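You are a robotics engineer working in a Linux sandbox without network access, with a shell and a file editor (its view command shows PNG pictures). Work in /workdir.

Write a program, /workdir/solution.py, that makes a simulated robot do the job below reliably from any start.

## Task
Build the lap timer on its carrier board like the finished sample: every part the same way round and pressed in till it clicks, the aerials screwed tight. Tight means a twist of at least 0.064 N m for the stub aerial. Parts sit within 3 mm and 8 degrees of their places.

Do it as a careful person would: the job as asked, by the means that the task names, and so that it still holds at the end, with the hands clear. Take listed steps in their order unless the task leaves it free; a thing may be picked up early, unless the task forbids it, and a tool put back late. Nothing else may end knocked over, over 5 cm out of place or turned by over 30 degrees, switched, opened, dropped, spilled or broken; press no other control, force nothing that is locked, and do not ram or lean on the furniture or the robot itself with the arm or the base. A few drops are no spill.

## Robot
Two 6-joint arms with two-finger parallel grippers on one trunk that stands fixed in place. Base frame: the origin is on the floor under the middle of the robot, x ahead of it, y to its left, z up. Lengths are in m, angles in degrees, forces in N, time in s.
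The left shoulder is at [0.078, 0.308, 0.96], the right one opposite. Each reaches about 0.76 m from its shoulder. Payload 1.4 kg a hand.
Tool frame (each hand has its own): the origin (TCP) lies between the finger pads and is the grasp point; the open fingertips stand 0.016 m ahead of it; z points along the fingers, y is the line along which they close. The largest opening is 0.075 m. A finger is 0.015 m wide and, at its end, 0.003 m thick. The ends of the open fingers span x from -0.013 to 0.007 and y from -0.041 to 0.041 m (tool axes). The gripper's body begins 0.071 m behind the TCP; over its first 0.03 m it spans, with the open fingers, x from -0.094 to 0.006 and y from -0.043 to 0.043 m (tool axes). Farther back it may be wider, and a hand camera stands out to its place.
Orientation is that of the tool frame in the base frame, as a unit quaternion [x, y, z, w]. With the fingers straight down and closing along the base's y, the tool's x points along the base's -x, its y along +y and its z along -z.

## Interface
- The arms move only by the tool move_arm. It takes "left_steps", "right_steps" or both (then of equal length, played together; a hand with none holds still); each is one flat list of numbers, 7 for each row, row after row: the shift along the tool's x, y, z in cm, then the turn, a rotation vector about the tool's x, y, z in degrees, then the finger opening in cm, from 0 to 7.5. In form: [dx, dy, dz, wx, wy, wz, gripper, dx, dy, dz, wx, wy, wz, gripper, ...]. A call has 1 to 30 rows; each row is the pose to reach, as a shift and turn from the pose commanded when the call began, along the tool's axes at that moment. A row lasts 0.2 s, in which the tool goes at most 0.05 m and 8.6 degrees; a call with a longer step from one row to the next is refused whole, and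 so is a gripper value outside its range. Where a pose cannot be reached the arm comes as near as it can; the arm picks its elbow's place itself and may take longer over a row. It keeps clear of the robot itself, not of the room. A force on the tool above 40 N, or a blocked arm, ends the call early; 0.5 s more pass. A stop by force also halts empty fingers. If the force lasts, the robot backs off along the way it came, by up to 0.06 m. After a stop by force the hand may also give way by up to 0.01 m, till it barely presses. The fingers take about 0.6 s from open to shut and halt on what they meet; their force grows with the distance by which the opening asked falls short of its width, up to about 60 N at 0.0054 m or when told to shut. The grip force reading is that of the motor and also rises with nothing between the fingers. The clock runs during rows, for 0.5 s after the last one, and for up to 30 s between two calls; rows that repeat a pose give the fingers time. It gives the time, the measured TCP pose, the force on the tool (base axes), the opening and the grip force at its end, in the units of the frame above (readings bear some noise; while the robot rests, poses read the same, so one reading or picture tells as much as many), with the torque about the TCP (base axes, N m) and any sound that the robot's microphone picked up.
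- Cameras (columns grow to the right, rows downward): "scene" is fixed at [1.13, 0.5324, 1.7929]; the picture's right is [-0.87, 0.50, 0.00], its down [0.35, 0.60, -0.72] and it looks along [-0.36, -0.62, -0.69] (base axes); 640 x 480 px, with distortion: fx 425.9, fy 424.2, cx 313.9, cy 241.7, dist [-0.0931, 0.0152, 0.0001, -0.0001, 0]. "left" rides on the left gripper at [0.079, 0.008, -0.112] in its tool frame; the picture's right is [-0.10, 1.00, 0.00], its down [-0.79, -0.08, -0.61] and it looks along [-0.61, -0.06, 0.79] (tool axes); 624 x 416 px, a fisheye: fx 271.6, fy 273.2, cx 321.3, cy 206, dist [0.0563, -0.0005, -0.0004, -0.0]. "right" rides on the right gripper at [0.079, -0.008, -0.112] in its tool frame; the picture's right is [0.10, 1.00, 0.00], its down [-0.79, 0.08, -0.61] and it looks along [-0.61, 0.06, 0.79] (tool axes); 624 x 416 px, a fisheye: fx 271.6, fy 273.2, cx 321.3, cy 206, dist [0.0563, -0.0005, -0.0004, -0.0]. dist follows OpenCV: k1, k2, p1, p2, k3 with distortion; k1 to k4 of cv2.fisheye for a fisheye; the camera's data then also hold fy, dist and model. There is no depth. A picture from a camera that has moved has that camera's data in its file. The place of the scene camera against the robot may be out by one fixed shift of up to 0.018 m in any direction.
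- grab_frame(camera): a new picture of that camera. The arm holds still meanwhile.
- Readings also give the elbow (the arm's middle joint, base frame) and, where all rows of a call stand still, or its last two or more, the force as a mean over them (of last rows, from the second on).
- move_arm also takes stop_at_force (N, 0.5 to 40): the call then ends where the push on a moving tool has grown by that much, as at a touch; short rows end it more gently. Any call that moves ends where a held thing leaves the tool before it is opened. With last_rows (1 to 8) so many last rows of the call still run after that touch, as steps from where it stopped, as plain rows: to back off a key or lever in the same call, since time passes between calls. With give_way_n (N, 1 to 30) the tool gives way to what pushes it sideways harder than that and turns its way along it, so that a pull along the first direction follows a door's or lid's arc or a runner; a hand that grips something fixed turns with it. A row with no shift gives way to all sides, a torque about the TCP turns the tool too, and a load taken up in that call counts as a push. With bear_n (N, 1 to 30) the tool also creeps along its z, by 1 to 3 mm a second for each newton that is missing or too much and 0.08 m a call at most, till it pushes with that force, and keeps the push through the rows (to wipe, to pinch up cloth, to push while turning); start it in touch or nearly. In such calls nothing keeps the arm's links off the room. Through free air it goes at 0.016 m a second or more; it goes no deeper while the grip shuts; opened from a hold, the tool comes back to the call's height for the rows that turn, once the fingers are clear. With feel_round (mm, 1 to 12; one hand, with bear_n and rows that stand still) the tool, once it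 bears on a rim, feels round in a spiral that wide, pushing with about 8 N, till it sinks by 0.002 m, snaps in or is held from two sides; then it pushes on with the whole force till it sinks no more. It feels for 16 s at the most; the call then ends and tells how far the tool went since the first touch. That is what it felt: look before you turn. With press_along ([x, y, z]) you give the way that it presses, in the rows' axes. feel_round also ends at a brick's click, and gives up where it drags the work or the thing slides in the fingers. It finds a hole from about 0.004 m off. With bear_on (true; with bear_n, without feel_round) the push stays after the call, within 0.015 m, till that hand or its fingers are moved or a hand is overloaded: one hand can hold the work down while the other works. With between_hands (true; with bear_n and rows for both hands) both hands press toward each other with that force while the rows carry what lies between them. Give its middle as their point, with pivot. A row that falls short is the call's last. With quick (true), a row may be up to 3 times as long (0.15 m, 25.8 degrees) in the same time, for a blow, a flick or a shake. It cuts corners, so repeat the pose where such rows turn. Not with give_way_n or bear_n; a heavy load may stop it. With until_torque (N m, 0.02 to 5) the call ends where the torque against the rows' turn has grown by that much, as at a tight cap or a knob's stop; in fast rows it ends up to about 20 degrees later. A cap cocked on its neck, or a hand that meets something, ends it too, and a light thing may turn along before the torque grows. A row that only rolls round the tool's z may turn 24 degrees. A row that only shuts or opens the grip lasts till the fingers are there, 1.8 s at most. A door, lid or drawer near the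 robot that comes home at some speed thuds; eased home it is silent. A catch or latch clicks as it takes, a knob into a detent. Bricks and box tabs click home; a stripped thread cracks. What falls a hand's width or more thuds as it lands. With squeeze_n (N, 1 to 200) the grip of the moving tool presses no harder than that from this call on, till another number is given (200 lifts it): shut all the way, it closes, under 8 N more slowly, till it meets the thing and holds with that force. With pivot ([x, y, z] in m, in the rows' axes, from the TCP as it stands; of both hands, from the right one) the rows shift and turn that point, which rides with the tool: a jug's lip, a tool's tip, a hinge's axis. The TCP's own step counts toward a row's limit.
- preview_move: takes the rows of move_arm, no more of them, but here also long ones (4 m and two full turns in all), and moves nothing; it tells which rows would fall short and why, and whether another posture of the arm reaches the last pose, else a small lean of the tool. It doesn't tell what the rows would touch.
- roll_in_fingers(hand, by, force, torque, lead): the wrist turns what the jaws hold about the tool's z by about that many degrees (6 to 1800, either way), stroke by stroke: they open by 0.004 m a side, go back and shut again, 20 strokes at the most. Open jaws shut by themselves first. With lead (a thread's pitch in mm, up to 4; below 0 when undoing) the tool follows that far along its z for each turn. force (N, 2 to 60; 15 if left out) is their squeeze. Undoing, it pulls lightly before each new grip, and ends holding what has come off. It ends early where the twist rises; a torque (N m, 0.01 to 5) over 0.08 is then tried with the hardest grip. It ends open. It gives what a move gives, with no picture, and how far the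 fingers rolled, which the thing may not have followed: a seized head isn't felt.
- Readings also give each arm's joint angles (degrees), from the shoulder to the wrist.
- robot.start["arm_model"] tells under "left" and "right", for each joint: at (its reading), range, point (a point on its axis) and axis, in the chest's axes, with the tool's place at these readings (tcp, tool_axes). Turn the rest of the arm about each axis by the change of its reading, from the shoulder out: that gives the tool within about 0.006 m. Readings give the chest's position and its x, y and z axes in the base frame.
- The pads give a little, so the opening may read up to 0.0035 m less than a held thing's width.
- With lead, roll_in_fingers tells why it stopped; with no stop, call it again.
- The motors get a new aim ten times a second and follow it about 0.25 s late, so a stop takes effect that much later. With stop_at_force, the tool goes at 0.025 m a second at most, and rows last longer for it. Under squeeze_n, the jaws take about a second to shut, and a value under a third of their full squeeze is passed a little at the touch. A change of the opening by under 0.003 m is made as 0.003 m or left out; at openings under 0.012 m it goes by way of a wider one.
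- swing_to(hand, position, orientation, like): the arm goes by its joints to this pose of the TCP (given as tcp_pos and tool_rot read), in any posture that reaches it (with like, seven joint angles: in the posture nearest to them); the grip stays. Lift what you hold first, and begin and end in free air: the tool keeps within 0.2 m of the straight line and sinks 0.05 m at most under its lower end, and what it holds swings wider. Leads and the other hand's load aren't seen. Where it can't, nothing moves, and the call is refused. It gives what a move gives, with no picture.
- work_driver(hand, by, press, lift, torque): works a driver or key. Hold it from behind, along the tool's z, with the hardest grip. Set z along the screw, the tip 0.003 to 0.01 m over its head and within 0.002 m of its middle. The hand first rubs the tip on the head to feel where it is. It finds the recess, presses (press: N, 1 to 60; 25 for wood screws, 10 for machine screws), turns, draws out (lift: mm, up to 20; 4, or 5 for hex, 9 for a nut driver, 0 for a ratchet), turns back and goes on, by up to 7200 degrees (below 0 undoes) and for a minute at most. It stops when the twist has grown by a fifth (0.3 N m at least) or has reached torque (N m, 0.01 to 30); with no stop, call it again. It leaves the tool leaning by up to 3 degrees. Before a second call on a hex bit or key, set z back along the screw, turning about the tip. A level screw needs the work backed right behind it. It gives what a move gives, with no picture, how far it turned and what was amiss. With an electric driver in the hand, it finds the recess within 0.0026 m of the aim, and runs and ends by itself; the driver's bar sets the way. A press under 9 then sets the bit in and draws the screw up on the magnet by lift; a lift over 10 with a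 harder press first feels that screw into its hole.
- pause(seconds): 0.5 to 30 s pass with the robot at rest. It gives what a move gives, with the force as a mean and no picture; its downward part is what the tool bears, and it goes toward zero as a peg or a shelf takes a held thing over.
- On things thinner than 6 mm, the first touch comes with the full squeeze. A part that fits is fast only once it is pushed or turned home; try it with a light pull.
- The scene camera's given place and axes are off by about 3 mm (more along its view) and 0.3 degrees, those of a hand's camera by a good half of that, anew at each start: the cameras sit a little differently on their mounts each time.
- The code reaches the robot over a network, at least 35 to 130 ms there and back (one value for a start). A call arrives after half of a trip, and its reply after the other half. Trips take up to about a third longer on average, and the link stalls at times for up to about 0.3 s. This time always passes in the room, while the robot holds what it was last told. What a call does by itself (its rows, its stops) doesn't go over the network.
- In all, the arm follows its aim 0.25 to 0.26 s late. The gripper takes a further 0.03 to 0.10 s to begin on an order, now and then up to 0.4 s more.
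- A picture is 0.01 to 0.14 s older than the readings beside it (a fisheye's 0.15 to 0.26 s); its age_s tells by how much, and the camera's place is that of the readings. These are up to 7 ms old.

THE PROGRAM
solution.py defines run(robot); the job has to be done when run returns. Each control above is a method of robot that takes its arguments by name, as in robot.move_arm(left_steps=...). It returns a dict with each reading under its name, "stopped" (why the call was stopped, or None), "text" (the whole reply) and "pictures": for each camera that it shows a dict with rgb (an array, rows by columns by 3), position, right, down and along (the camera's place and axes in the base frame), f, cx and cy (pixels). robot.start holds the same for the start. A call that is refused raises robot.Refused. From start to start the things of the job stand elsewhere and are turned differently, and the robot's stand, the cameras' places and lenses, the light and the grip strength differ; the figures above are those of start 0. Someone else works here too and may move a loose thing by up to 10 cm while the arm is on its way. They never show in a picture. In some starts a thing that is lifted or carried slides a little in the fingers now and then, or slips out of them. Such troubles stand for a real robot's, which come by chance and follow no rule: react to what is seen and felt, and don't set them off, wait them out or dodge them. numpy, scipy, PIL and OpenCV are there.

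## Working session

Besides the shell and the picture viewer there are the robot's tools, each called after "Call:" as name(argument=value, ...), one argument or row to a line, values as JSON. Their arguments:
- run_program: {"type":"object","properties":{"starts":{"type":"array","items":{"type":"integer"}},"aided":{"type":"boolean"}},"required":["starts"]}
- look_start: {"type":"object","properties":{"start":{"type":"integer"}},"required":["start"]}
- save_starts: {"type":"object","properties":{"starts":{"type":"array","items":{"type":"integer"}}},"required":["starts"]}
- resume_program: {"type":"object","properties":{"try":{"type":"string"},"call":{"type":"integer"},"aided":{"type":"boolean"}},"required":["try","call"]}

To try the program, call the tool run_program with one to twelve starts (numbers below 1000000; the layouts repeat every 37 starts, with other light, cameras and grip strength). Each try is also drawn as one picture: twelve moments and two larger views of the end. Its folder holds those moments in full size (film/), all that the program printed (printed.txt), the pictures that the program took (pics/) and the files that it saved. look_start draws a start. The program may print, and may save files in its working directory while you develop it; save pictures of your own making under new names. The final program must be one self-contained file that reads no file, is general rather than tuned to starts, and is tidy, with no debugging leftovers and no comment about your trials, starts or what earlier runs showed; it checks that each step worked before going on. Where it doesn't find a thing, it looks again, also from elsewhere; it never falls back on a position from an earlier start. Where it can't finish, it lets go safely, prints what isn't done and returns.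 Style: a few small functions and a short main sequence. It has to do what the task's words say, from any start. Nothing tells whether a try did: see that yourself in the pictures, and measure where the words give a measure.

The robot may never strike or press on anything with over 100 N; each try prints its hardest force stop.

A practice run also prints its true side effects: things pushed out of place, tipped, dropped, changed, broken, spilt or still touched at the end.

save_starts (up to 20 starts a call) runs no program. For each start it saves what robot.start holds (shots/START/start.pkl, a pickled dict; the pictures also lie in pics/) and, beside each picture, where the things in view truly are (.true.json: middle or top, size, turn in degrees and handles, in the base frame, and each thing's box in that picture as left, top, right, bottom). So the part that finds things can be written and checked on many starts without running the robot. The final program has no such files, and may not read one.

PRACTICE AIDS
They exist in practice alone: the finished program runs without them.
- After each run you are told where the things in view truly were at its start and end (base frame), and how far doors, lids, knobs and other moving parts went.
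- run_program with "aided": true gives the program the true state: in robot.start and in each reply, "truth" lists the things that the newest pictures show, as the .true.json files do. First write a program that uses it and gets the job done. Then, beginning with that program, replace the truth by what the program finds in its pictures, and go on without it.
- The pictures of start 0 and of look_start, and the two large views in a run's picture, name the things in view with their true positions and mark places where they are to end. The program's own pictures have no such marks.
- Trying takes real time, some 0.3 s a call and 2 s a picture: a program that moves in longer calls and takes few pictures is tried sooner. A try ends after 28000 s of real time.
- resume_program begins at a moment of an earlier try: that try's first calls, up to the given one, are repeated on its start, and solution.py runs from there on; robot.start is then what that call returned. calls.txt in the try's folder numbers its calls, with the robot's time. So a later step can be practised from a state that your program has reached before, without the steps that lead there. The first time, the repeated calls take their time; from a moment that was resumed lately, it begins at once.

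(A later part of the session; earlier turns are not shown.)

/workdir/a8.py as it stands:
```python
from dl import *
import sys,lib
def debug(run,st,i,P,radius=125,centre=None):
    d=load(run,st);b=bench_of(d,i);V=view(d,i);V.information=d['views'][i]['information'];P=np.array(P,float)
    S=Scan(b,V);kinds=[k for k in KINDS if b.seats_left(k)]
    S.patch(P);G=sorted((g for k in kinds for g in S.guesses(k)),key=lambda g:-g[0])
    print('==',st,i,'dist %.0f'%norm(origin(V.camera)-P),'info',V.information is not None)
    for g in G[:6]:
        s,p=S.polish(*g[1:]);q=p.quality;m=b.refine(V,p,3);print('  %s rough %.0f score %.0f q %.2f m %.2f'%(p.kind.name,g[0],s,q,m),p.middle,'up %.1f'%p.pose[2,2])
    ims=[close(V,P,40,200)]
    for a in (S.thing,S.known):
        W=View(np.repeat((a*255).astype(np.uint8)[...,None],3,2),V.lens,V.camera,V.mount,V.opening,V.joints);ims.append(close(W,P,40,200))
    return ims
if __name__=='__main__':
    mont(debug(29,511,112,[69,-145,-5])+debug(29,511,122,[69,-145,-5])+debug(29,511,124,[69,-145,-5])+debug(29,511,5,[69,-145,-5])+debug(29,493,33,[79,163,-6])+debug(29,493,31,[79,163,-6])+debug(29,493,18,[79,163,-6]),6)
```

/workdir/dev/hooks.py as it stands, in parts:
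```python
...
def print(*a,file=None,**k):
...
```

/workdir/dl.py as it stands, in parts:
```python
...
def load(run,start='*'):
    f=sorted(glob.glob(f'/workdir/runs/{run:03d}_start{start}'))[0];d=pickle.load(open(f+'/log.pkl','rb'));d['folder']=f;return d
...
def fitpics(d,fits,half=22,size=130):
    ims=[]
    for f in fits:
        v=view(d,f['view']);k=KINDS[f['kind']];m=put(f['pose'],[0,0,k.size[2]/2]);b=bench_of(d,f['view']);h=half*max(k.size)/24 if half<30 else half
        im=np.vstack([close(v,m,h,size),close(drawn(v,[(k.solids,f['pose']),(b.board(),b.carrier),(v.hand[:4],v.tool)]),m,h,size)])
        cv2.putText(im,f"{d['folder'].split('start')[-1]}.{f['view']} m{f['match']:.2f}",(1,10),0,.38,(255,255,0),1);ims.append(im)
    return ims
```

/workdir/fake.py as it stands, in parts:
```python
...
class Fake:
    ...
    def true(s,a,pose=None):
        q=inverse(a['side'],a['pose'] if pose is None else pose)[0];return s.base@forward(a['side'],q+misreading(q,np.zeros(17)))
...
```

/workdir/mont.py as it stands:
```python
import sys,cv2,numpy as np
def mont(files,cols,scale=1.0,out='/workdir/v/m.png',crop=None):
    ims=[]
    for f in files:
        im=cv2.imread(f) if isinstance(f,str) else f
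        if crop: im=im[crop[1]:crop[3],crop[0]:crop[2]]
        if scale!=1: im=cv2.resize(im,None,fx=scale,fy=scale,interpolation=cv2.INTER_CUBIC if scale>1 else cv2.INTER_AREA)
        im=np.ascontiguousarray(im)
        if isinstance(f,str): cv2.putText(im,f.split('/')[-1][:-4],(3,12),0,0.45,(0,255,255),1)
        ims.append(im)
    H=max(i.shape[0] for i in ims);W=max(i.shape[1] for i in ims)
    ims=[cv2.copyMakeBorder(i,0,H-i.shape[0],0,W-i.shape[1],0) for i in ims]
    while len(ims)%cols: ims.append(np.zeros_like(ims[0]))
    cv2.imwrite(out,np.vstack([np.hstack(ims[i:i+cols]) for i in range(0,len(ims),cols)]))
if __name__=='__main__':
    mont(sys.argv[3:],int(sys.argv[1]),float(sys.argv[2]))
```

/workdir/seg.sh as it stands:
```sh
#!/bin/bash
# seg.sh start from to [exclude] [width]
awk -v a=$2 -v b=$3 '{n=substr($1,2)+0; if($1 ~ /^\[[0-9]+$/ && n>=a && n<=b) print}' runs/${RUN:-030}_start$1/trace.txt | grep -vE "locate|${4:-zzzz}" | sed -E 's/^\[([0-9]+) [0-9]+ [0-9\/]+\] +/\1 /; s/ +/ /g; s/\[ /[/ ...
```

View /workdir/v/m.png

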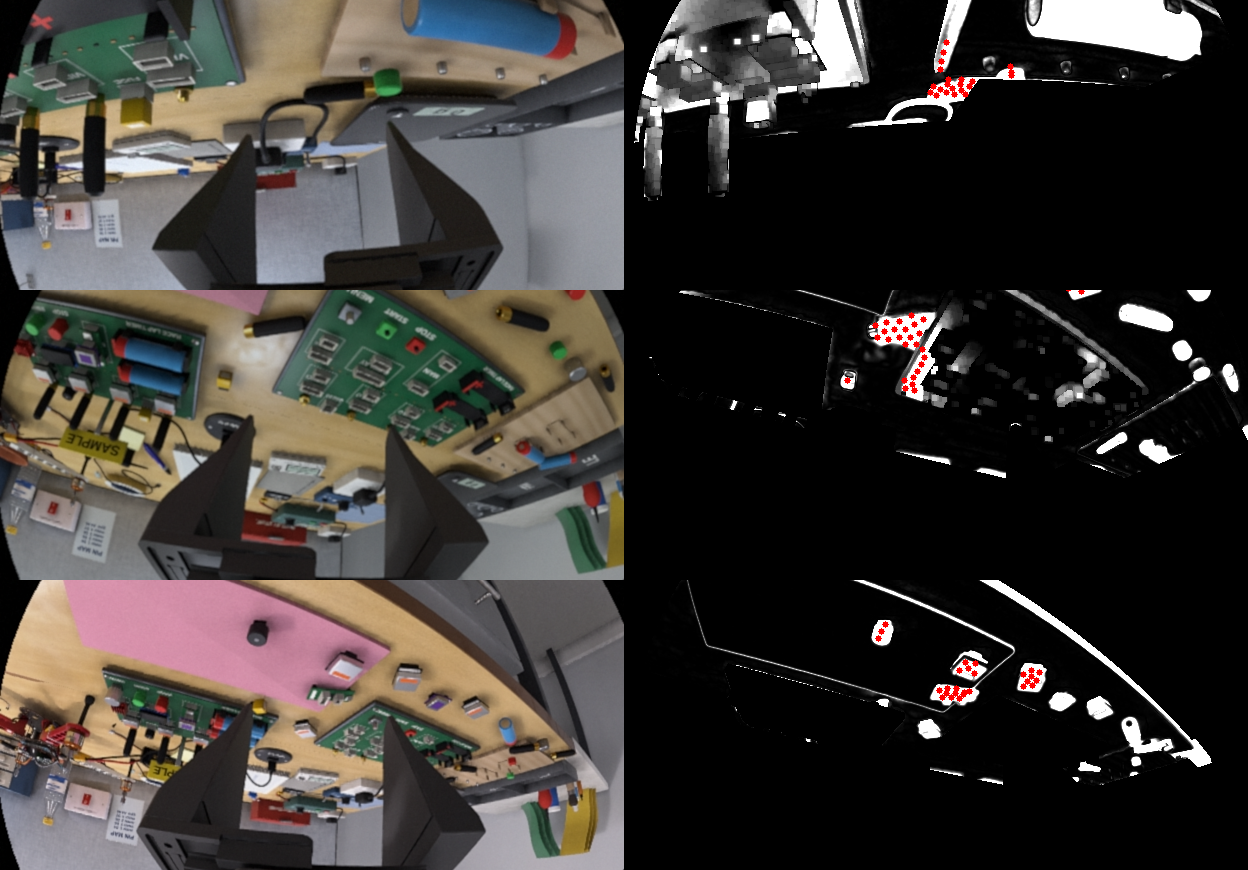

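```bash
cd /workdir; export OMP_NUM_THREADS=1 OPENBLAS_NUM_THREADS=1; cat > z4.py <<'E'
from a8 import *
ims=debug(33,653,28,[80,-161,-6])+debug(33,653,30,[80,-161,-6])+debug(33,653,5,[80,-161,-6])+debug(33,649,151,[103,168,-5])
mont(ims,6)
E
timeout 100 python z4.py; RUN=033 ./seg.sh 653 1304 1345 "lower|FREE" 200 | head -20
```

```text
== 653 28 dist 287 info True
  fuse rough 37 score 37 q 0.30 m 0.61 [  79.66 -160.78   -5.63] up 0.0
  fuse rough 32 score 32 q 0.27 m 0.63 [  76.99 -160.64   -4.59] up 0.0
  fuse rough 29 score 29 q 0.24 m 0.78 [  73.29 -161.16   -5.58] up -0.0
  fuse rough 21 score 19 q 0.16 m 0.72 [  70.78 -160.89   -4.57] up -0.0
  menu knob rough 12 score 15 q 0.10 m 0.12 [  71.59 -162.88   -1.73] up -0.0
  menu knob rough 11 score 6 q 0.03 m -0.33 [  70.4  -161.94   -3.5 ] up 1.0
== 653 30 dist 299 info False
  fuse rough 30 score 32 q 0.26 m 0.64 [  78.76 -162.69   -5.57] up 0.0
  fuse rough 29 score 30 q 0.25 m 0.65 [  76.31 -163.36   -4.59] up 0.0
  fuse rough 22 score 23 q 0.19 m 0.78 [  72.89 -163.99   -5.57] up -0.0
  fuse rough 12 score 13 q 0.11 m 0.75 [  70.53 -164.06   -4.61] up -0.0
  menu knob rough 9 score 11 q 0.08 m 0.22 [  70.26 -165.47   -1.82] up 0.0
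  menu knob rough 8 score 12 q 0.08 m 0.10 [  71.2  -162.55   -1.75] up -0.0
== 653 5 dist 317 info True
  fuse rough 42 score 42 q 0.33 m 0.66 [  75.59 -161.53   -5.5 ] up 0.0
  video receiver rough 39 score 69 q 0.29 m 0.07 [  58.5  -177.28   -4.01] up 1.0
  video receiver rough 38 score 64 q 0.24 m 0.17 [  56.62 -181.29   -4.1 ] up 1.0
  processor rough 38 score 58 q 0.24 m 0.35 [  51.63 -177.94    0.87] up -0.0
  fuse rough 37 score 40 q 0.31 m 0.62 [  73.45 -160.89   -4.49] up 0.0
  processor rough 35 score 45 q 0.19 m 0.48 [  35.56 -179.86   10.88] up -0.1
== 649 151 dist 193 info True
  stub aerial rough 86 score 88 q 0.42 m 0.60 [ 99.56 174.34  -4.99] up 0.0
  display rough 86 score 73 q 0.33 m 0.41 [104.34 172.77  -4.52] up 1.0
  display rough 79 score 53 q 0.27 m 0.28 [ 97.4  171.32  -1.27] up 1.0
  stub aerial rough 79 score 80 q 0.36 m 0.57 [104.06 168.07  -5.16] up 0.0
  display rough 69 score 50 q 0.24 m 0.48 [100.69 171.11  -6.96] up 1.0
  display rough 68 score 92 q 0.39 m 0.53 [ 86.53 166.86   2.06] up 1.0
1304 INSTALL fuse [58. 54. 0.]
1304 SEARCH fuse 1
1307 scan v268 [-110. 260. 0.] []
1309 scan v269 [-110. 145. 0.] []
1311 scan v270 [10. 260. 0.] ['cell']
1313 scan v271 [-110. 375. 0.] []
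1315 scan v272 [10. 145. 0.] []
1317 scan v273 [10. 375. 0.] ['cell']
1319 scan v274 [-110. 30. 0.] []
1321 scan v275 [10. 30. 0.] []
1324 scan v276 [-110. -85. 0.] []
1326 scan v277 [10. -85. 0.] []
1328 scan v278 [-110. -200. 0.] []
1330 scan v279 [10. -200. 0.] ['fuse']
1332 scan v280 [78.5 -161.8 -5.6] ['fuse [82.6 -161.1 -5.9] yaw -171 tilt 90 q0.52']
1332 take fuse [82.6 -161.1 -5.9] yaw -171 tilt 90 q0.52 right p45 y9 l0 cost 24.9
1342 taken w12.8 slip [-3.8 0.1 0.6 0. 0.4 -0. ]
1342 goal stage (([-134.3, -25. , -5.6]), 'p45 y30 l0', 'slack 40')
```

View /workdir/v/m.png

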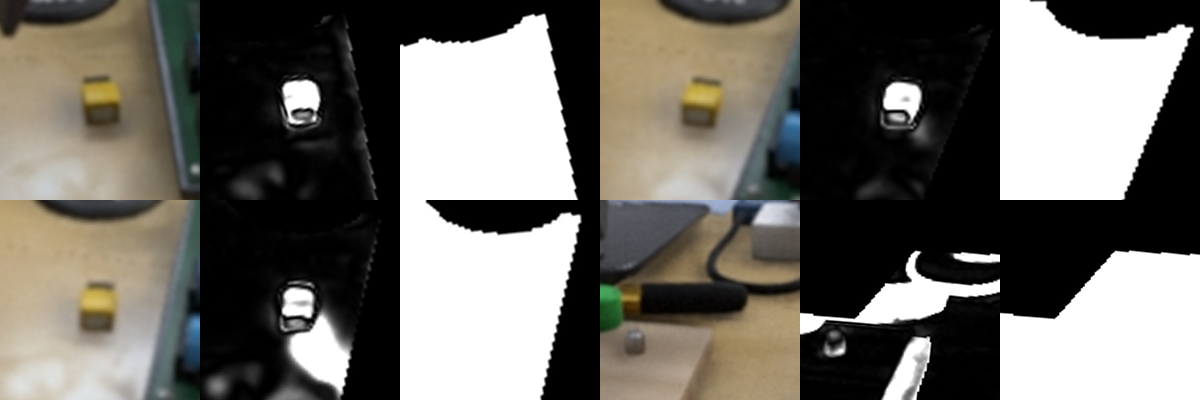

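```bash
cd /workdir; RUN=033 ./seg.sh 649 1233 1334 "lower|scan" 170; echo; RUN=033 ./seg.sh 651 1205 1275 "lower|scan" 170
```

```text
1233 INSTALL green key cap [-50. -61. 4.8]
1235 take green key cap [23. 186.5 3.7] yaw 17 tilt 0 q0.72 left p40 y2 l0 cost 3.7
1243 FREE True 8.4
1245 taken w13.5 slip [-1.1 -0. -0.9 -0.1 -1.4 0.1]
1245 goal SEAT ('p40 y-44 l0', 'slack 17')
1248 AT [5. 3. 8.9 -6.8 -6.8 1.1] raw [5.2 2.9 8.9 -6.8 -7. 1.1] slip [-0.9 -0.3 -0.8 0. -1.2 -0.1] m0.77 
1251 ON [2.1 -0.4 6.6 -9.9 -8.1 -0.1] raw [0.9 0.9 6.8 -10.5 -9. -0.1] slip [0.1 0.3 -2.2 0.1 -0.1 -0.2] m0.81 want z4.1
1255 HOOKED [1.4 -1.5] [0.5 -0.6] [1.1 2.3 3.4 0.4 0.2 0.1] lean 10 elbow 61
1256 PUSH 21 False [2.2 -2.4 4.1 -0.3 -0.2 0.1]
1257 <move_arm> {'heard': 'snap'}
1257 PUSH 28 True [3.8 -2.1 0.5 -0.4 -0.9 -0.2]
1260 INSTALL red key cap [-50. -32. 4.8]
1262 take red key cap [-62.1 319.8 -0.3] yaw 34 tilt 2 q1.04 left p34 y-86 l-2 cost 7.2
1270 FREE True 9.9
1272 taken w13.8 slip [-1.3 0.4 -0.7 -0. 0.5 0. ]
1272 goal SEAT ('p35 y-61 l0', 'slack 10')
1275 AT [6.7 3.5 7.8 -9.5 -5.1 1.5] raw [6.6 3.5 7.8 -10.2 -5.4 1.5] slip [-1.4 0.3 -0.6 -0.1 1.2 0.2] m0.80 
1278 ON [-2.4 3.9 -3.3 -8.6 -3.5 0.3] raw [-2.5 4.2 -3.2 -9. -3.8 0.3] slip [-1.6 0.2 -0.5 -0.1 1.7 0.2] m0.79 want z4.1
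1282 HOOKED [0.9 -1.8] [0.3 -0.7] [-2.5 2.4 -2.7 1. 1. -0.1] lean 10 elbow 42
1283 PUSH 21 False [-2. -0.4 -1.4 -0. 0.3 0. ]
1284 PUSH 28 False [-0.3 0.9 -0.9 -0.1 0.3 0.2]
1285 AT [-2.9 -0.3 -4. 0.6 0.2 0.1] raw [-3. -0.2 -4. 0.9 0.3 0.2] slip [-1.6 0.2 -0.4 -0.1 1.3 0.2] m0.85 
1285 SITS False [2.9 -4. 0.6]
1287 FREE True 7.7
1290 AT [1.1 -0.3 8.7 -9.3 -4.5 -0. ] raw [0.9 0.3 8.9 -9.7 -4.6 0. ] slip [-1.7 0.5 -0.2 -0.2 1.7 0.3] m0.81 
1293 ON [-3. 4.3 -2.9 -8.5 -3.1 0.1] raw [-3.2 4.8 -2.7 -8.8 -3.2 0.2] slip [-1.9 0.4 -0.1 -0.2 2. 0.4] m0.81 want z4.1
1297 HOOKED [0.9 -1.8] [1.1 -2.3] [1.7 -1.2 1.4 0.3 -0.2 -0.1] lean 10 elbow 40
1298 PUSH 21 False [2.3 -2.4 3.4 -0.6 -0.5 -0.2]
1299 PUSH 28 False [3.2 -1.9 3.5 -0.7 -0.6 -0.1]
1300 AT [0.3 -3.7 0.3 0.6 -0.2 -0.1] raw [0.3 -3.7 0.3 1.3 0.2 -0.1] slip [-1.7 0.3 -0.4 -0.2 1.1 0.4] m0.83 
1300 SITS False [3.7 0.3 0.6]
1302 FREE True 6.1
1305 AT [2. -0.1 9.3 -9.2 -4.6 0.2] raw [1.8 0.3 9.4 -9.7 -4.7 0.2] slip [-1.7 0.4 -0.2 -0.3 1.6 0.5] m0.81 
1308 ON [-3.7 3.7 -3.1 -8.7 -3.3 0. ] raw [-3.7 3.9 -3. -9.2 -3.6 0.1] slip [-1.8 0.3 -0.2 -0.3 2.1 0.6] m0.80 want z4.1
1312 HOOKED [0.9 -1.8] [-0.4 0.9] [-6.9 7.1 -6.9 1.5 1.7 0.1] lean 10 elbow 43
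1313 AT [-9.6 7. -7.7 2.1 1.9 0.1] raw [-9.6 7.2 -7.6 2.6 2.1 0.1] slip [-2. 0.5 -0.1 -0.2 1.5 0.5] m0.63 
1313 SITS False [11.9 -7.7 2.8]
1315 FREE True 9.2
1318 AT [0.4 -0.8 9. -9.3 -4.5 -0. ] raw [0.1 -0.2 9.2 -9.6 -4.5 0. ] slip [-2. 0.6 0.1 -0.2 1.8 0.7] m0.82 
1321 ON [-1.2 4.8 -3.3 -8.4 -3.5 0.4] raw [-1.2 4.8 -3.3 -8.8 -3.8 0.4] slip [-2. 0.1 0.2 -0.2 2.3 0.6] m0.79 want z4.1
1325 HOOKED [0.9 -1.8] [0.3 -0.7] [-1.8 1.7 -2.5 0.9 0.9 -0.1] lean 10 elbow 39
1326 PUSH 21 False [-1.4 0.3 -0.4 0. 0.3 0.1]
1327 PUSH 28 False [-0.5 0. -0.6 0.1 0.6 0.2]
1328 AT [-3. 0.7 -3.8 1. 0.9 0.4] raw [-3.1 0.9 -3.7 1.6 1.1 0.4] slip [-2.1 0.2 0.2 -0.1 1.7 0.6] m0.85 
1328 SITS False [3.1 -3.8 1.3]
1330 FREE False 4.3
1333 INSTALL menu knob [-50. -93. 8.]
1333 INSTALL stub aerial [58. 81. 5.9]
1333 INSTALL red key cap [-50. -32. 4.8]
1333 INSTALL menu knob [-50. -93. 8.]
1333 INSTALL stub aerial [58. 81. 5.9]
1333 INSTALL red key cap [-50. -32. 4.8]
1333 INSTALL menu knob [-50. -93. 8.]
1334 RESULT Not done: stub aerial, red key cap, menu knob 
1334 END 360 MB

1205 INSTALL red key cap [-50. -32. 4.8]
1208 take red key cap [-127.3 114.1 -6.1] yaw 48 tilt 0 q1.13 left p-0 y-57 l-0 cost 1.6
1215 FREE True 10.5
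1217 taken w13.8 slip [1. 0.1 -2. 0. 0.2 0. ]
1217 goal SEAT ('p0 y77 l0', 'slack 14')
1220 AT [-4.9 7.3 5.6 10.2 -4. -0.4] raw [-4.9 7.5 5.3 9.9 -3.9 -0.4] slip [1. 0.2 -2.1 -0. -0.2 0. ] m0.84 
1223 ON [-3.4 1.6 -0.1 9. -3.8 0. ] raw [-3.2 1.9 -0.6 8.7 -3.7 0. ] slip [1.1 0.1 -2.2 -0. -0.4 -0. ] m0.78 want z4.1
1227 HOOKED [0.8 1.8] [0.3 0.7] [-1.8 3.1 -0.8 1.1 0.2 -0.2] lean 10 elbow 54
1228 PUSH 21 False [2.9 -0.5 6.3 -0.3 -0.6 0. ]
1229 PUSH 28 False [0.6 2.1 -3. 0.4 0.4 0.1]
1230 AT [0.8 0.9 -4.3 0.3 -0.1 0. ] raw [0.7 0.8 -4.2 0.1 -0.1 -0. ] slip [0.8 0. -2.2 -0. -0.7 -0. ] m0.80 
1230 SITS False [1.2 -4.3 0.4]
1232 FREE True 13.4
1235 AT [1.8 -2.6 8. -9.8 3.2 -0.3] raw [1.7 -2.8 8.4 -10.1 3.2 -0.2] slip [0.8 0.1 -2.2 -0.1 -0.9 0. ] m0.84 
1238 ON [0.6 -0. -2.8 -9. 4.3 -0.2] raw [0.5 -0.2 -2.5 -9.3 4.4 -0.1] slip [0.8 0.3 -2.1 -0.1 -1.3 0. ] m0.80 want z4.0
1242 HOOKED [-0.8 -1.8] [-0.4 -0.9] [-2.8 0.2 -1.3 0.3 0.4 -0.2] lean 10 elbow 51
1243 PUSH 21 False [-0.5 0.2 0.7 -0.3 0.1 0. ]
1244 PUSH 28 False [-0.6 -1.1 0.9 -0.2 0. 0. ]
1245 AT [-0.7 -1.4 0.2 0.2 0.5 0. ] raw [-0.7 -1.4 0.1 -0.3 0.7 0.1] slip [1.2 0.5 -2. -0.1 -1.8 0.1] m0.84 
1245 SITS True [1.5 0.2 0.6]
1248 FASTEN left p15 y-85 l0 [-0. -2.5 16.2] 0 slack 14
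1253 PUSH 30 False [-3.3 1.1 -3.9 0.4 0.5 -0.2]
1258 SITS True [0.4 1.4 4.2]
1258 REVIEW True
1258 FASTEN left p-5 y80 l0 [-0.2 -0.8 16.5] 0 slack 12
1263 PUSH 30 False [-1.9 1.8 -4.1 0.2 0.5 -0.1]
1268 SITS True [0.3 1.4 3.9]
1268 REVIEW True
1268 FASTEN right p35 y95 l0 [0. 6.9 16.8] 0 slack 13
1274 PUSH 30 False [-3.2 -2. -5.4 -0.6 0.6 -0. ]
```

```bash
cd /workdir; export OMP_NUM_THREADS=1 OPENBLAS_NUM_THREADS=1; cat z6.py; timeout 60 python z6.py | tail -70 | cut -c1-200
```

```text
import re,glob,numpy as np
rows=[]
for f in sorted(glob.glob('runs/03[03]_start*/trace.txt')):
    kind=None;cur=None
    for l in open(f):
        if 'INSTALL' in l: kind=l.split('INSTALL ')[1].split(' [')[0]
        if kind!='stub aerial': continue
        if '  take ' in l or '] take' in l: tk=l
        if 'goal SEAT' in l and 'None' not in l:
            p=int(re.search(r"p(-?\d+)",l.split("('")[-1]).group(1));z=re.search(r'aerial \[([^]]*)',tk).group(1).split()
            cur=[p,f.split('start')[1][:3],'@%s,%s,%s'%tuple('%.0f'%float(x) for x in z)];rows.append(cur);hook=None
        elif 'HOOKED' in l: hook=np.array(re.search(r'HOOKED \[([^]]*)',l).group(1).split(),float);hook/=np.linalg.norm(hook)
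        elif re.search(r'\] +AT ',l) and hook is not None:
            v=np.array(re.search(r'AT \[([^]]*)',l).group(1).split(),float);cur.append('(%.1f %.1f z%.1f)'%(v[:2]@hook*np.sign(hook[0]),v[1]*hook[0]-v[0]*hook[1],v[2])+('+' if hook[0]>0 else '-'));hook=None
ok=[r for r in rows if len(r)==4]
for p in sorted({r[0] for r in ok}): print(p,' '.join(r[3].split()[0][1:]+r[3][-1] for r in ok if r[0]==p))
for r in sorted(rows):
    if len(r)>4: print(*r)
-40 -1.7+ -1.7+ -1.8+ -0.1+
10 2.6+
50 -0.5+ -0.0+ -0.4+ -1.3+ -0.3+ -0.3+ -0.4+ 1.2+ 1.7+ 0.0+ 1.3+ 1.6+ 0.3+ 0.7+ 0.3+ 0.4+ 0.9+ 0.1+ -2.8+ -0.4+ 1.2+ 0.8+ -0.3+ 0.6+ 1.1+ -1.0+ -1.1+
55 0.3+ 0.4+ -0.2+ 0.5+ 0.0+
60 -1.3- 1.4+ 0.7- 2.6- 0.6- 0.7+ -1.1- 0.5+ 0.4- 0.8- 0.4+ 1.4- 1.2+ 0.7- 0.8- 1.1- 0.7-
65 0.6- 1.1- 1.7- -1.0+ -0.6+ -1.2- 2.7+ 0.8- 0.3- 1.8- 1.6- -1.3- 1.9- 1.6+ 3.2- 1.1- 1.2-
-35 631 @-145,25,-5 (-2.1 -3.8 z-0.3)+ (-2.4 7.3 z-0.5)- (0.7 6.3 z9.6)-
50 572 @-138,-60,-5 (16.3 -4.0 z24.8)+ (20.9 -1.2 z15.6)-
50 632 @-130,-4,-5 (-1.8 -0.4 z4.8)+ (0.2 0.2 z2.3)-
50 642 @-120,29,-5 (-1.0 -0.2 z4.8)+ (0.9 -0.0 z2.2)-
50 645 @-84,-288,20 (-0.2 0.4 z4.5)+ (2.2 0.0 z2.0)-
55 567 @-80,-197,1 (-0.9 -1.0 z4.4)+ (1.9 0.0 z1.9)-
55 572 @-128,94,-5 (11.8 -7.0 z16.4)+ (-6.2 -15.7 z0.6)- (12.6 -10.9 z18.8)- (9.0 -14.0 z18.9)-
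55 572 @-162,217,-5 (-7.1 15.4 z1.0)+ (14.2 9.5 z16.2)- (-10.5 4.3 z-5.2)+ (-3.8 -15.3 z0.6)-
55 639 @-96,-385,1 (-1.7 -0.4 z4.9)+ (-1.7 0.1 z2.3)-
55 653 @-49,-397,1 (-0.4 0.6 z4.5)+ (-0.7 -0.1 z2.4)-
60 562 @-138,113,-5 (-0.2 -0.4 z4.8)+ (1.4 -0.0 z2.2)+
60 562 @-161,154,-5 (-0.6 -0.5 z4.7)+ (1.3 0.1 z2.1)-
60 567 @-72,-197,1 (0.2 -0.2 z4.7)+ (0.8 -0.0 z2.2)+
60 569 @-112,-55,-5 (-12.1 3.8 z-2.6)+ (-3.0 2.2 z-5.1)+
60 577 @-87,286,4 (-1.2 0.6 z4.8)+ (1.3 0.2 z2.3)-
60 639 @-129,84,-5 (0.2 -0.3 z4.9)+ (1.9 -0.1 z2.4)-
60 643 @-111,-55,-5 (-0.2 0.1 z4.5)+ (1.4 0.1 z2.1)-
60 643 @-128,-49,-5 (-0.3 0.8 z4.9)+ (1.6 0.0 z2.3)-
60 643 @-128,-57,-5 (0.5 -3.3 z4.5)+ (1.1 -0.8 z4.5)+ (-4.5 2.8 z-0.7)+ (-0.9 -1.2 z4.6)+
60 645 @-12,161,5 (2.1 -2.0 z4.4)- (-0.2 -1.1 z4.5)+ (2.3 0.1 z2.0)-
60 645 @-98,-386,0 (-4.8 -0.4 z3.1)- (3.1 0.2 z4.8)+ (-2.8 -1.1 z4.6)+ (-1.9 0.3 z2.5)+
60 649 @-145,-43,-4 (-1.4 -0.5 z4.6)+ (1.5 0.0 z2.1)-
60 649 @-78,164,5 (-0.6 -0.1 z4.7)+ (1.4 0.0 z4.8)+ (-3.8 0.7 z0.5)+ (-4.0 1.0 z0.4)+
65 569 @-104,68,-5 (-1.1 0.4 z5.0)+ (1.6 1.2 z4.9)+ (-4.9 0.3 z0.5)+
65 572 @3,312,5 (3.4 -8.8 z16.4)+ (5.5 -9.3 z17.6)+ (3.9 -0.1 z2.0)+
65 579 @-117,19,-5 (-4.0 7.6 z-6.2)- (2.2 0.1 z4.9)+ (-4.3 -0.6 z0.3)+
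65 639 @-156,298,-5 (-0.4 -0.2 z4.4)+ (-0.1 0.0 z4.4)+ (-2.2 3.4 z-1.1)+ (-0.5 1.0 z4.4)+
```

```bash
cd /workdir; export OMP_NUM_THREADS=1 OPENBLAS_NUM_THREADS=1; cat pv.py; cat > z9.py <<'E'
from dl import *
ims=[]
for st,ns in ((651,(1217,1220,1223,1230,1238,1245)),(649,(1272,1275,1278,1285,1300,1328))):
    d=load(33,st)
    F=[[f for f in d['fits'] if d['views'][f['view']]['n']==n][-1] for n in ns]
    ims+=fitpics(d,F,30,200)
mont(ims,6)
E
timeout 100 python z9.py
```

```text
"""pv.py start:call ... : the hand camera pictures nearest after these calls"""
from dl import *
import sys,os
ims=[];D={}
for a in sys.argv[1:]:
    s,n=a.split(':');d=D.setdefault(s,None) or load(int(os.environ.get('RUN',30)),s);D[s]=d
    i=next(i for i,v in enumerate(d['views']) if v['n']>=int(n));v=view(d,i);im=v.rgb[:,:,::-1].copy()
    if not os.environ.get('FULL'): im=cv2.resize(im[0:280,112:532],None,fx=1,fy=1)
    cv2.putText(im,f"{s}:{d['views'][i]['n']} v{i} {d['views'][i]['arm']} {np.round(v.joints).astype(int)}",(2,12),0,.42,(255,255,0),1);ims.append(im)
c=3 if not os.environ.get('FULL') else 2
ims+=[0*ims[0]]*(-len(ims)%c);cv2.imwrite('v/m.png',np.vstack([np.hstack(ims[i:i+c]) for i in range(0,len(ims),c)]))
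```

View /workdir/v/m.png

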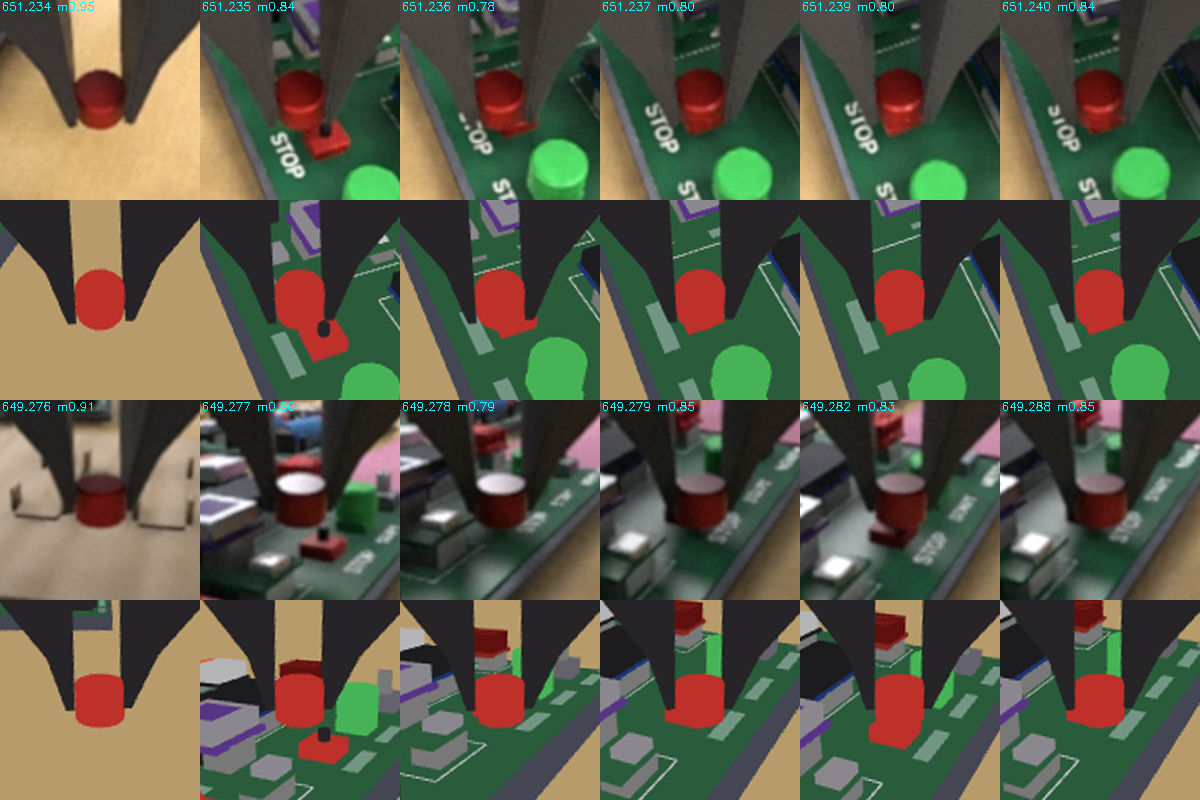

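```bash
cd /workdir; export OMP_NUM_THREADS=1 OPENBLAS_NUM_THREADS=1; cat > z10.py <<'E'
import json,glob,numpy as np
for st in (16,24,17,35,15,11,10,23,31,20,25,34,12,32,7,14):
    T={}
    for f in glob.glob(f'shots/{st}/pics/*.true.json')+glob.glob(f'shots/{st}/*.true.json'):
        j=json.load(open(f));j=j if isinstance(j,list) else j.get('things',j)
        for t in j: T[(t['name'],tuple(np.round(t.get('centre',t.get('top',[0,0,0])),3)))]=t
    c=[np.array(k[1])*1e3 for k in T if 'carrier' in k[0] and 'sample' not in k[0]]
    if not c: print(st,{k[0] for k in T});break
    c=c[0];P=[(k[0],np.array(k[1])*1e3-c) for k in T]
    print(st,c.round(),[(n.split()[-2:][0][:5],int(p[0]),int(p[1])) for n,p in P if p[0]<-73 and p[0]>-200 and abs(p[1])<130])
E
python z10.py; RUN=033 ./seg.sh 651 596 612 "lower" 170;  RUN=033 ./seg.sh 631 938 965 "lower" 230
```

```text
16 {'purple logger module', 'stub aerial', 'round cell', 'green processor module', 'round buzzer', 'red power module', 'blue display module', 'yellow fuse', 'video receiver module'}
597 STROKE 90 4 90 w12.0 stud [-9.5 -1.9 -4.4] hand 0 None
597 TWIST tz 0.08 F [-9.4 0.1 5.4] Tfull [0.04, 0.38, 0.08] arm [-15.2 -7.6]
600 FASTEN left p40 y45 l0 [-4.3 -4.3 34.3] 120 slack 11
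601 <move_arm> {'stopped': 'stopped in row 1 (left hand): LIMIT at 40 N (the readings are from after the stop)'}
605 <move_arm> {'stopped': 'stopped in row 4 (left hand): LIMIT at 40 N (the readings are from after the stop)'}
610 REVIEW False
610 TROUBLE the left arm was stopped on its way 
612 scan v120 [49.4 78.4 35.5] ['stub aerial [91.1 86.7 -5.2] yaw -172 tilt 93 q0.80']
612 take stub aerial [91.1 86.7 -5.2] yaw -172 tilt 93 q0.80 left p33 y8 l-0 cost 15.6
938 INSTALL processor [-32. 4. 0.]
940 scan v184 [-83.8 -430.1 2.3] ['processor [-81.8 -448.6 -0.6] yaw -89 tilt 106 q0.84']
940 take processor [-81.8 -448.6 -0.6] yaw -89 tilt 106 q0.84 right p-31 y-88 l-1 cost 21.6
947 FREE True 11.0
949 taken w46.8 slip [0.6 0.2 -1.4 -0.1 0.1 0.2]
949 goal stage (([-129. , -99. , -11.6]), 'p75 y-30 l0', 'slack 5')
950 <move_arm> {'right OOR': "row 27 (row 27: the arm would meet the robot's body; short by 0.012 m and 0.0 degrees)"}
953 <move_arm> {'right OOR': "row 1 (row 1: the arm would meet the robot's body; short by 0.013 m and 1.0 degrees)"}
958 <move_arm> {'right OOR': "row 2 (row 2: the arm would meet the robot's body; short by 0.018 m and 0.0 degrees)"}
961 <move_arm> {'right OOR': "row 1 (row 1: the arm would meet the robot's body; short by 0.022 m and 0.0 degrees)"}
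964 <move_arm> {'right OOR': "row 1 (row 1: the arm would meet the robot's body; short by 0.023 m and 0.0 degrees)"}
```

```bash
cd /workdir; export OMP_NUM_THREADS=1 OPENBLAS_NUM_THREADS=1; head -c 300 boards.json; echo; cat > z10.py <<'E'
import json,glob,numpy as np
B=json.load(open('boards.json'))
for st in (16,24,17,35,15,11,10,23,31,20,25,34,12,32,7,14):
    T={}
    for f in glob.glob(f'shots/{st}/pics/*.true.json')+glob.glob(f'shots/{st}/*.true.json'):
        j=json.load(open(f));j=j if isinstance(j,list) else j.get('things',j)
        for t in j: T[(t['name'],tuple(np.round(t.get('centre',t.get('top',[0,0,0])),3)))]=t
    c=np.array(B[str(st)] if isinstance(B,dict) else B[st],float).ravel()[:2];c=c*1e3 if abs(c[0])<5 else c;P=[(k[0],np.array(k[1])[:2]*1e3-c) for k in T]
    print(st,c.round(),len(T),[(n.split()[-2:][0][:5],int(p[0]),int(p[1])) for n,p in P if p[0]<-73 and p[0]>-200 and abs(p[1])<130])
E
python z10.py
```

```text
{"0": [0.556, -0.008000000000000007], "1": [0.506, -0.014000000000000012], "2": [0.43999999999999995, -0.05399999999999999], "3": [0.494, 0.10000000000000003], "4": [0.496, 0.03600000000000003], "5": [0.498, 0.14], "6": [0.494, 0.08000000000000002], "7": [0.61, 0.038000000000000034], "8": [0.556, -0
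16 [586.  82.] 16 [('recei', -123, 6), ('recei', -112, -99), ('logge', -102, -39), ('round', -119, 105)]
24 [594.  -6.] 16 [('recei', -106, -37), ('displ', -123, -94), ('stub', -115, 33)]
17 [596. -10.] 16 [('recei', -104, 31), ('recei', -128, -99)]
35 [596. 140.] 16 [('logge', -106, -64)]
15 [596.  48.] 16 [('recei', -108, 35), ('recei', -106, -26), ('displ', -123, -116), ('round', -127, 85)]
11 [602. 152.] 16 [('recei', -135, -50), ('power', -122, -103), ('stub', -104, 76), ('stub', -122, 24)]
10 [600.  -6.] 16 [('recei', -136, -88), ('logge', -104, -22), ('stub', -95, 80), ('stub', -130, 65)]
23 [604. -28.] 16 [('recei', -123, -24), ('logge', -166, 23), ('round', -127, -80), ('stub', -142, 124)]
31 [602.  56.] 16 [('round', -108, -101), ('round', -140, 48)]
20 [602.  -4.] 16 [('stub', -105, 68)]
25 [604.   4.] 16 [('recei', -113, 30), ('stub', -166, 100)]
34 [606. -68.] 16 [('recei', -146, -89), ('logge', -140, -40), ('stub', -129, 19)]
12 [610.  36.] 16 [('recei', -142, 26), ('logge', -152, -46), ('power', -114, -102)]
32 [608.  80.] 16 [('recei', -141, -95), ('round', -126, -25), ('stub', -103, 54)]
7 [610.  38.] 16 [('recei', -145, -81), ('logge', -122, 14)]
14 [660.  42.] 16 [('recei', -125, 15), ('recei', -163, 65), ('proce', -175, -99), ('stub', -113, 77), ('stub', -123, -70)]
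```

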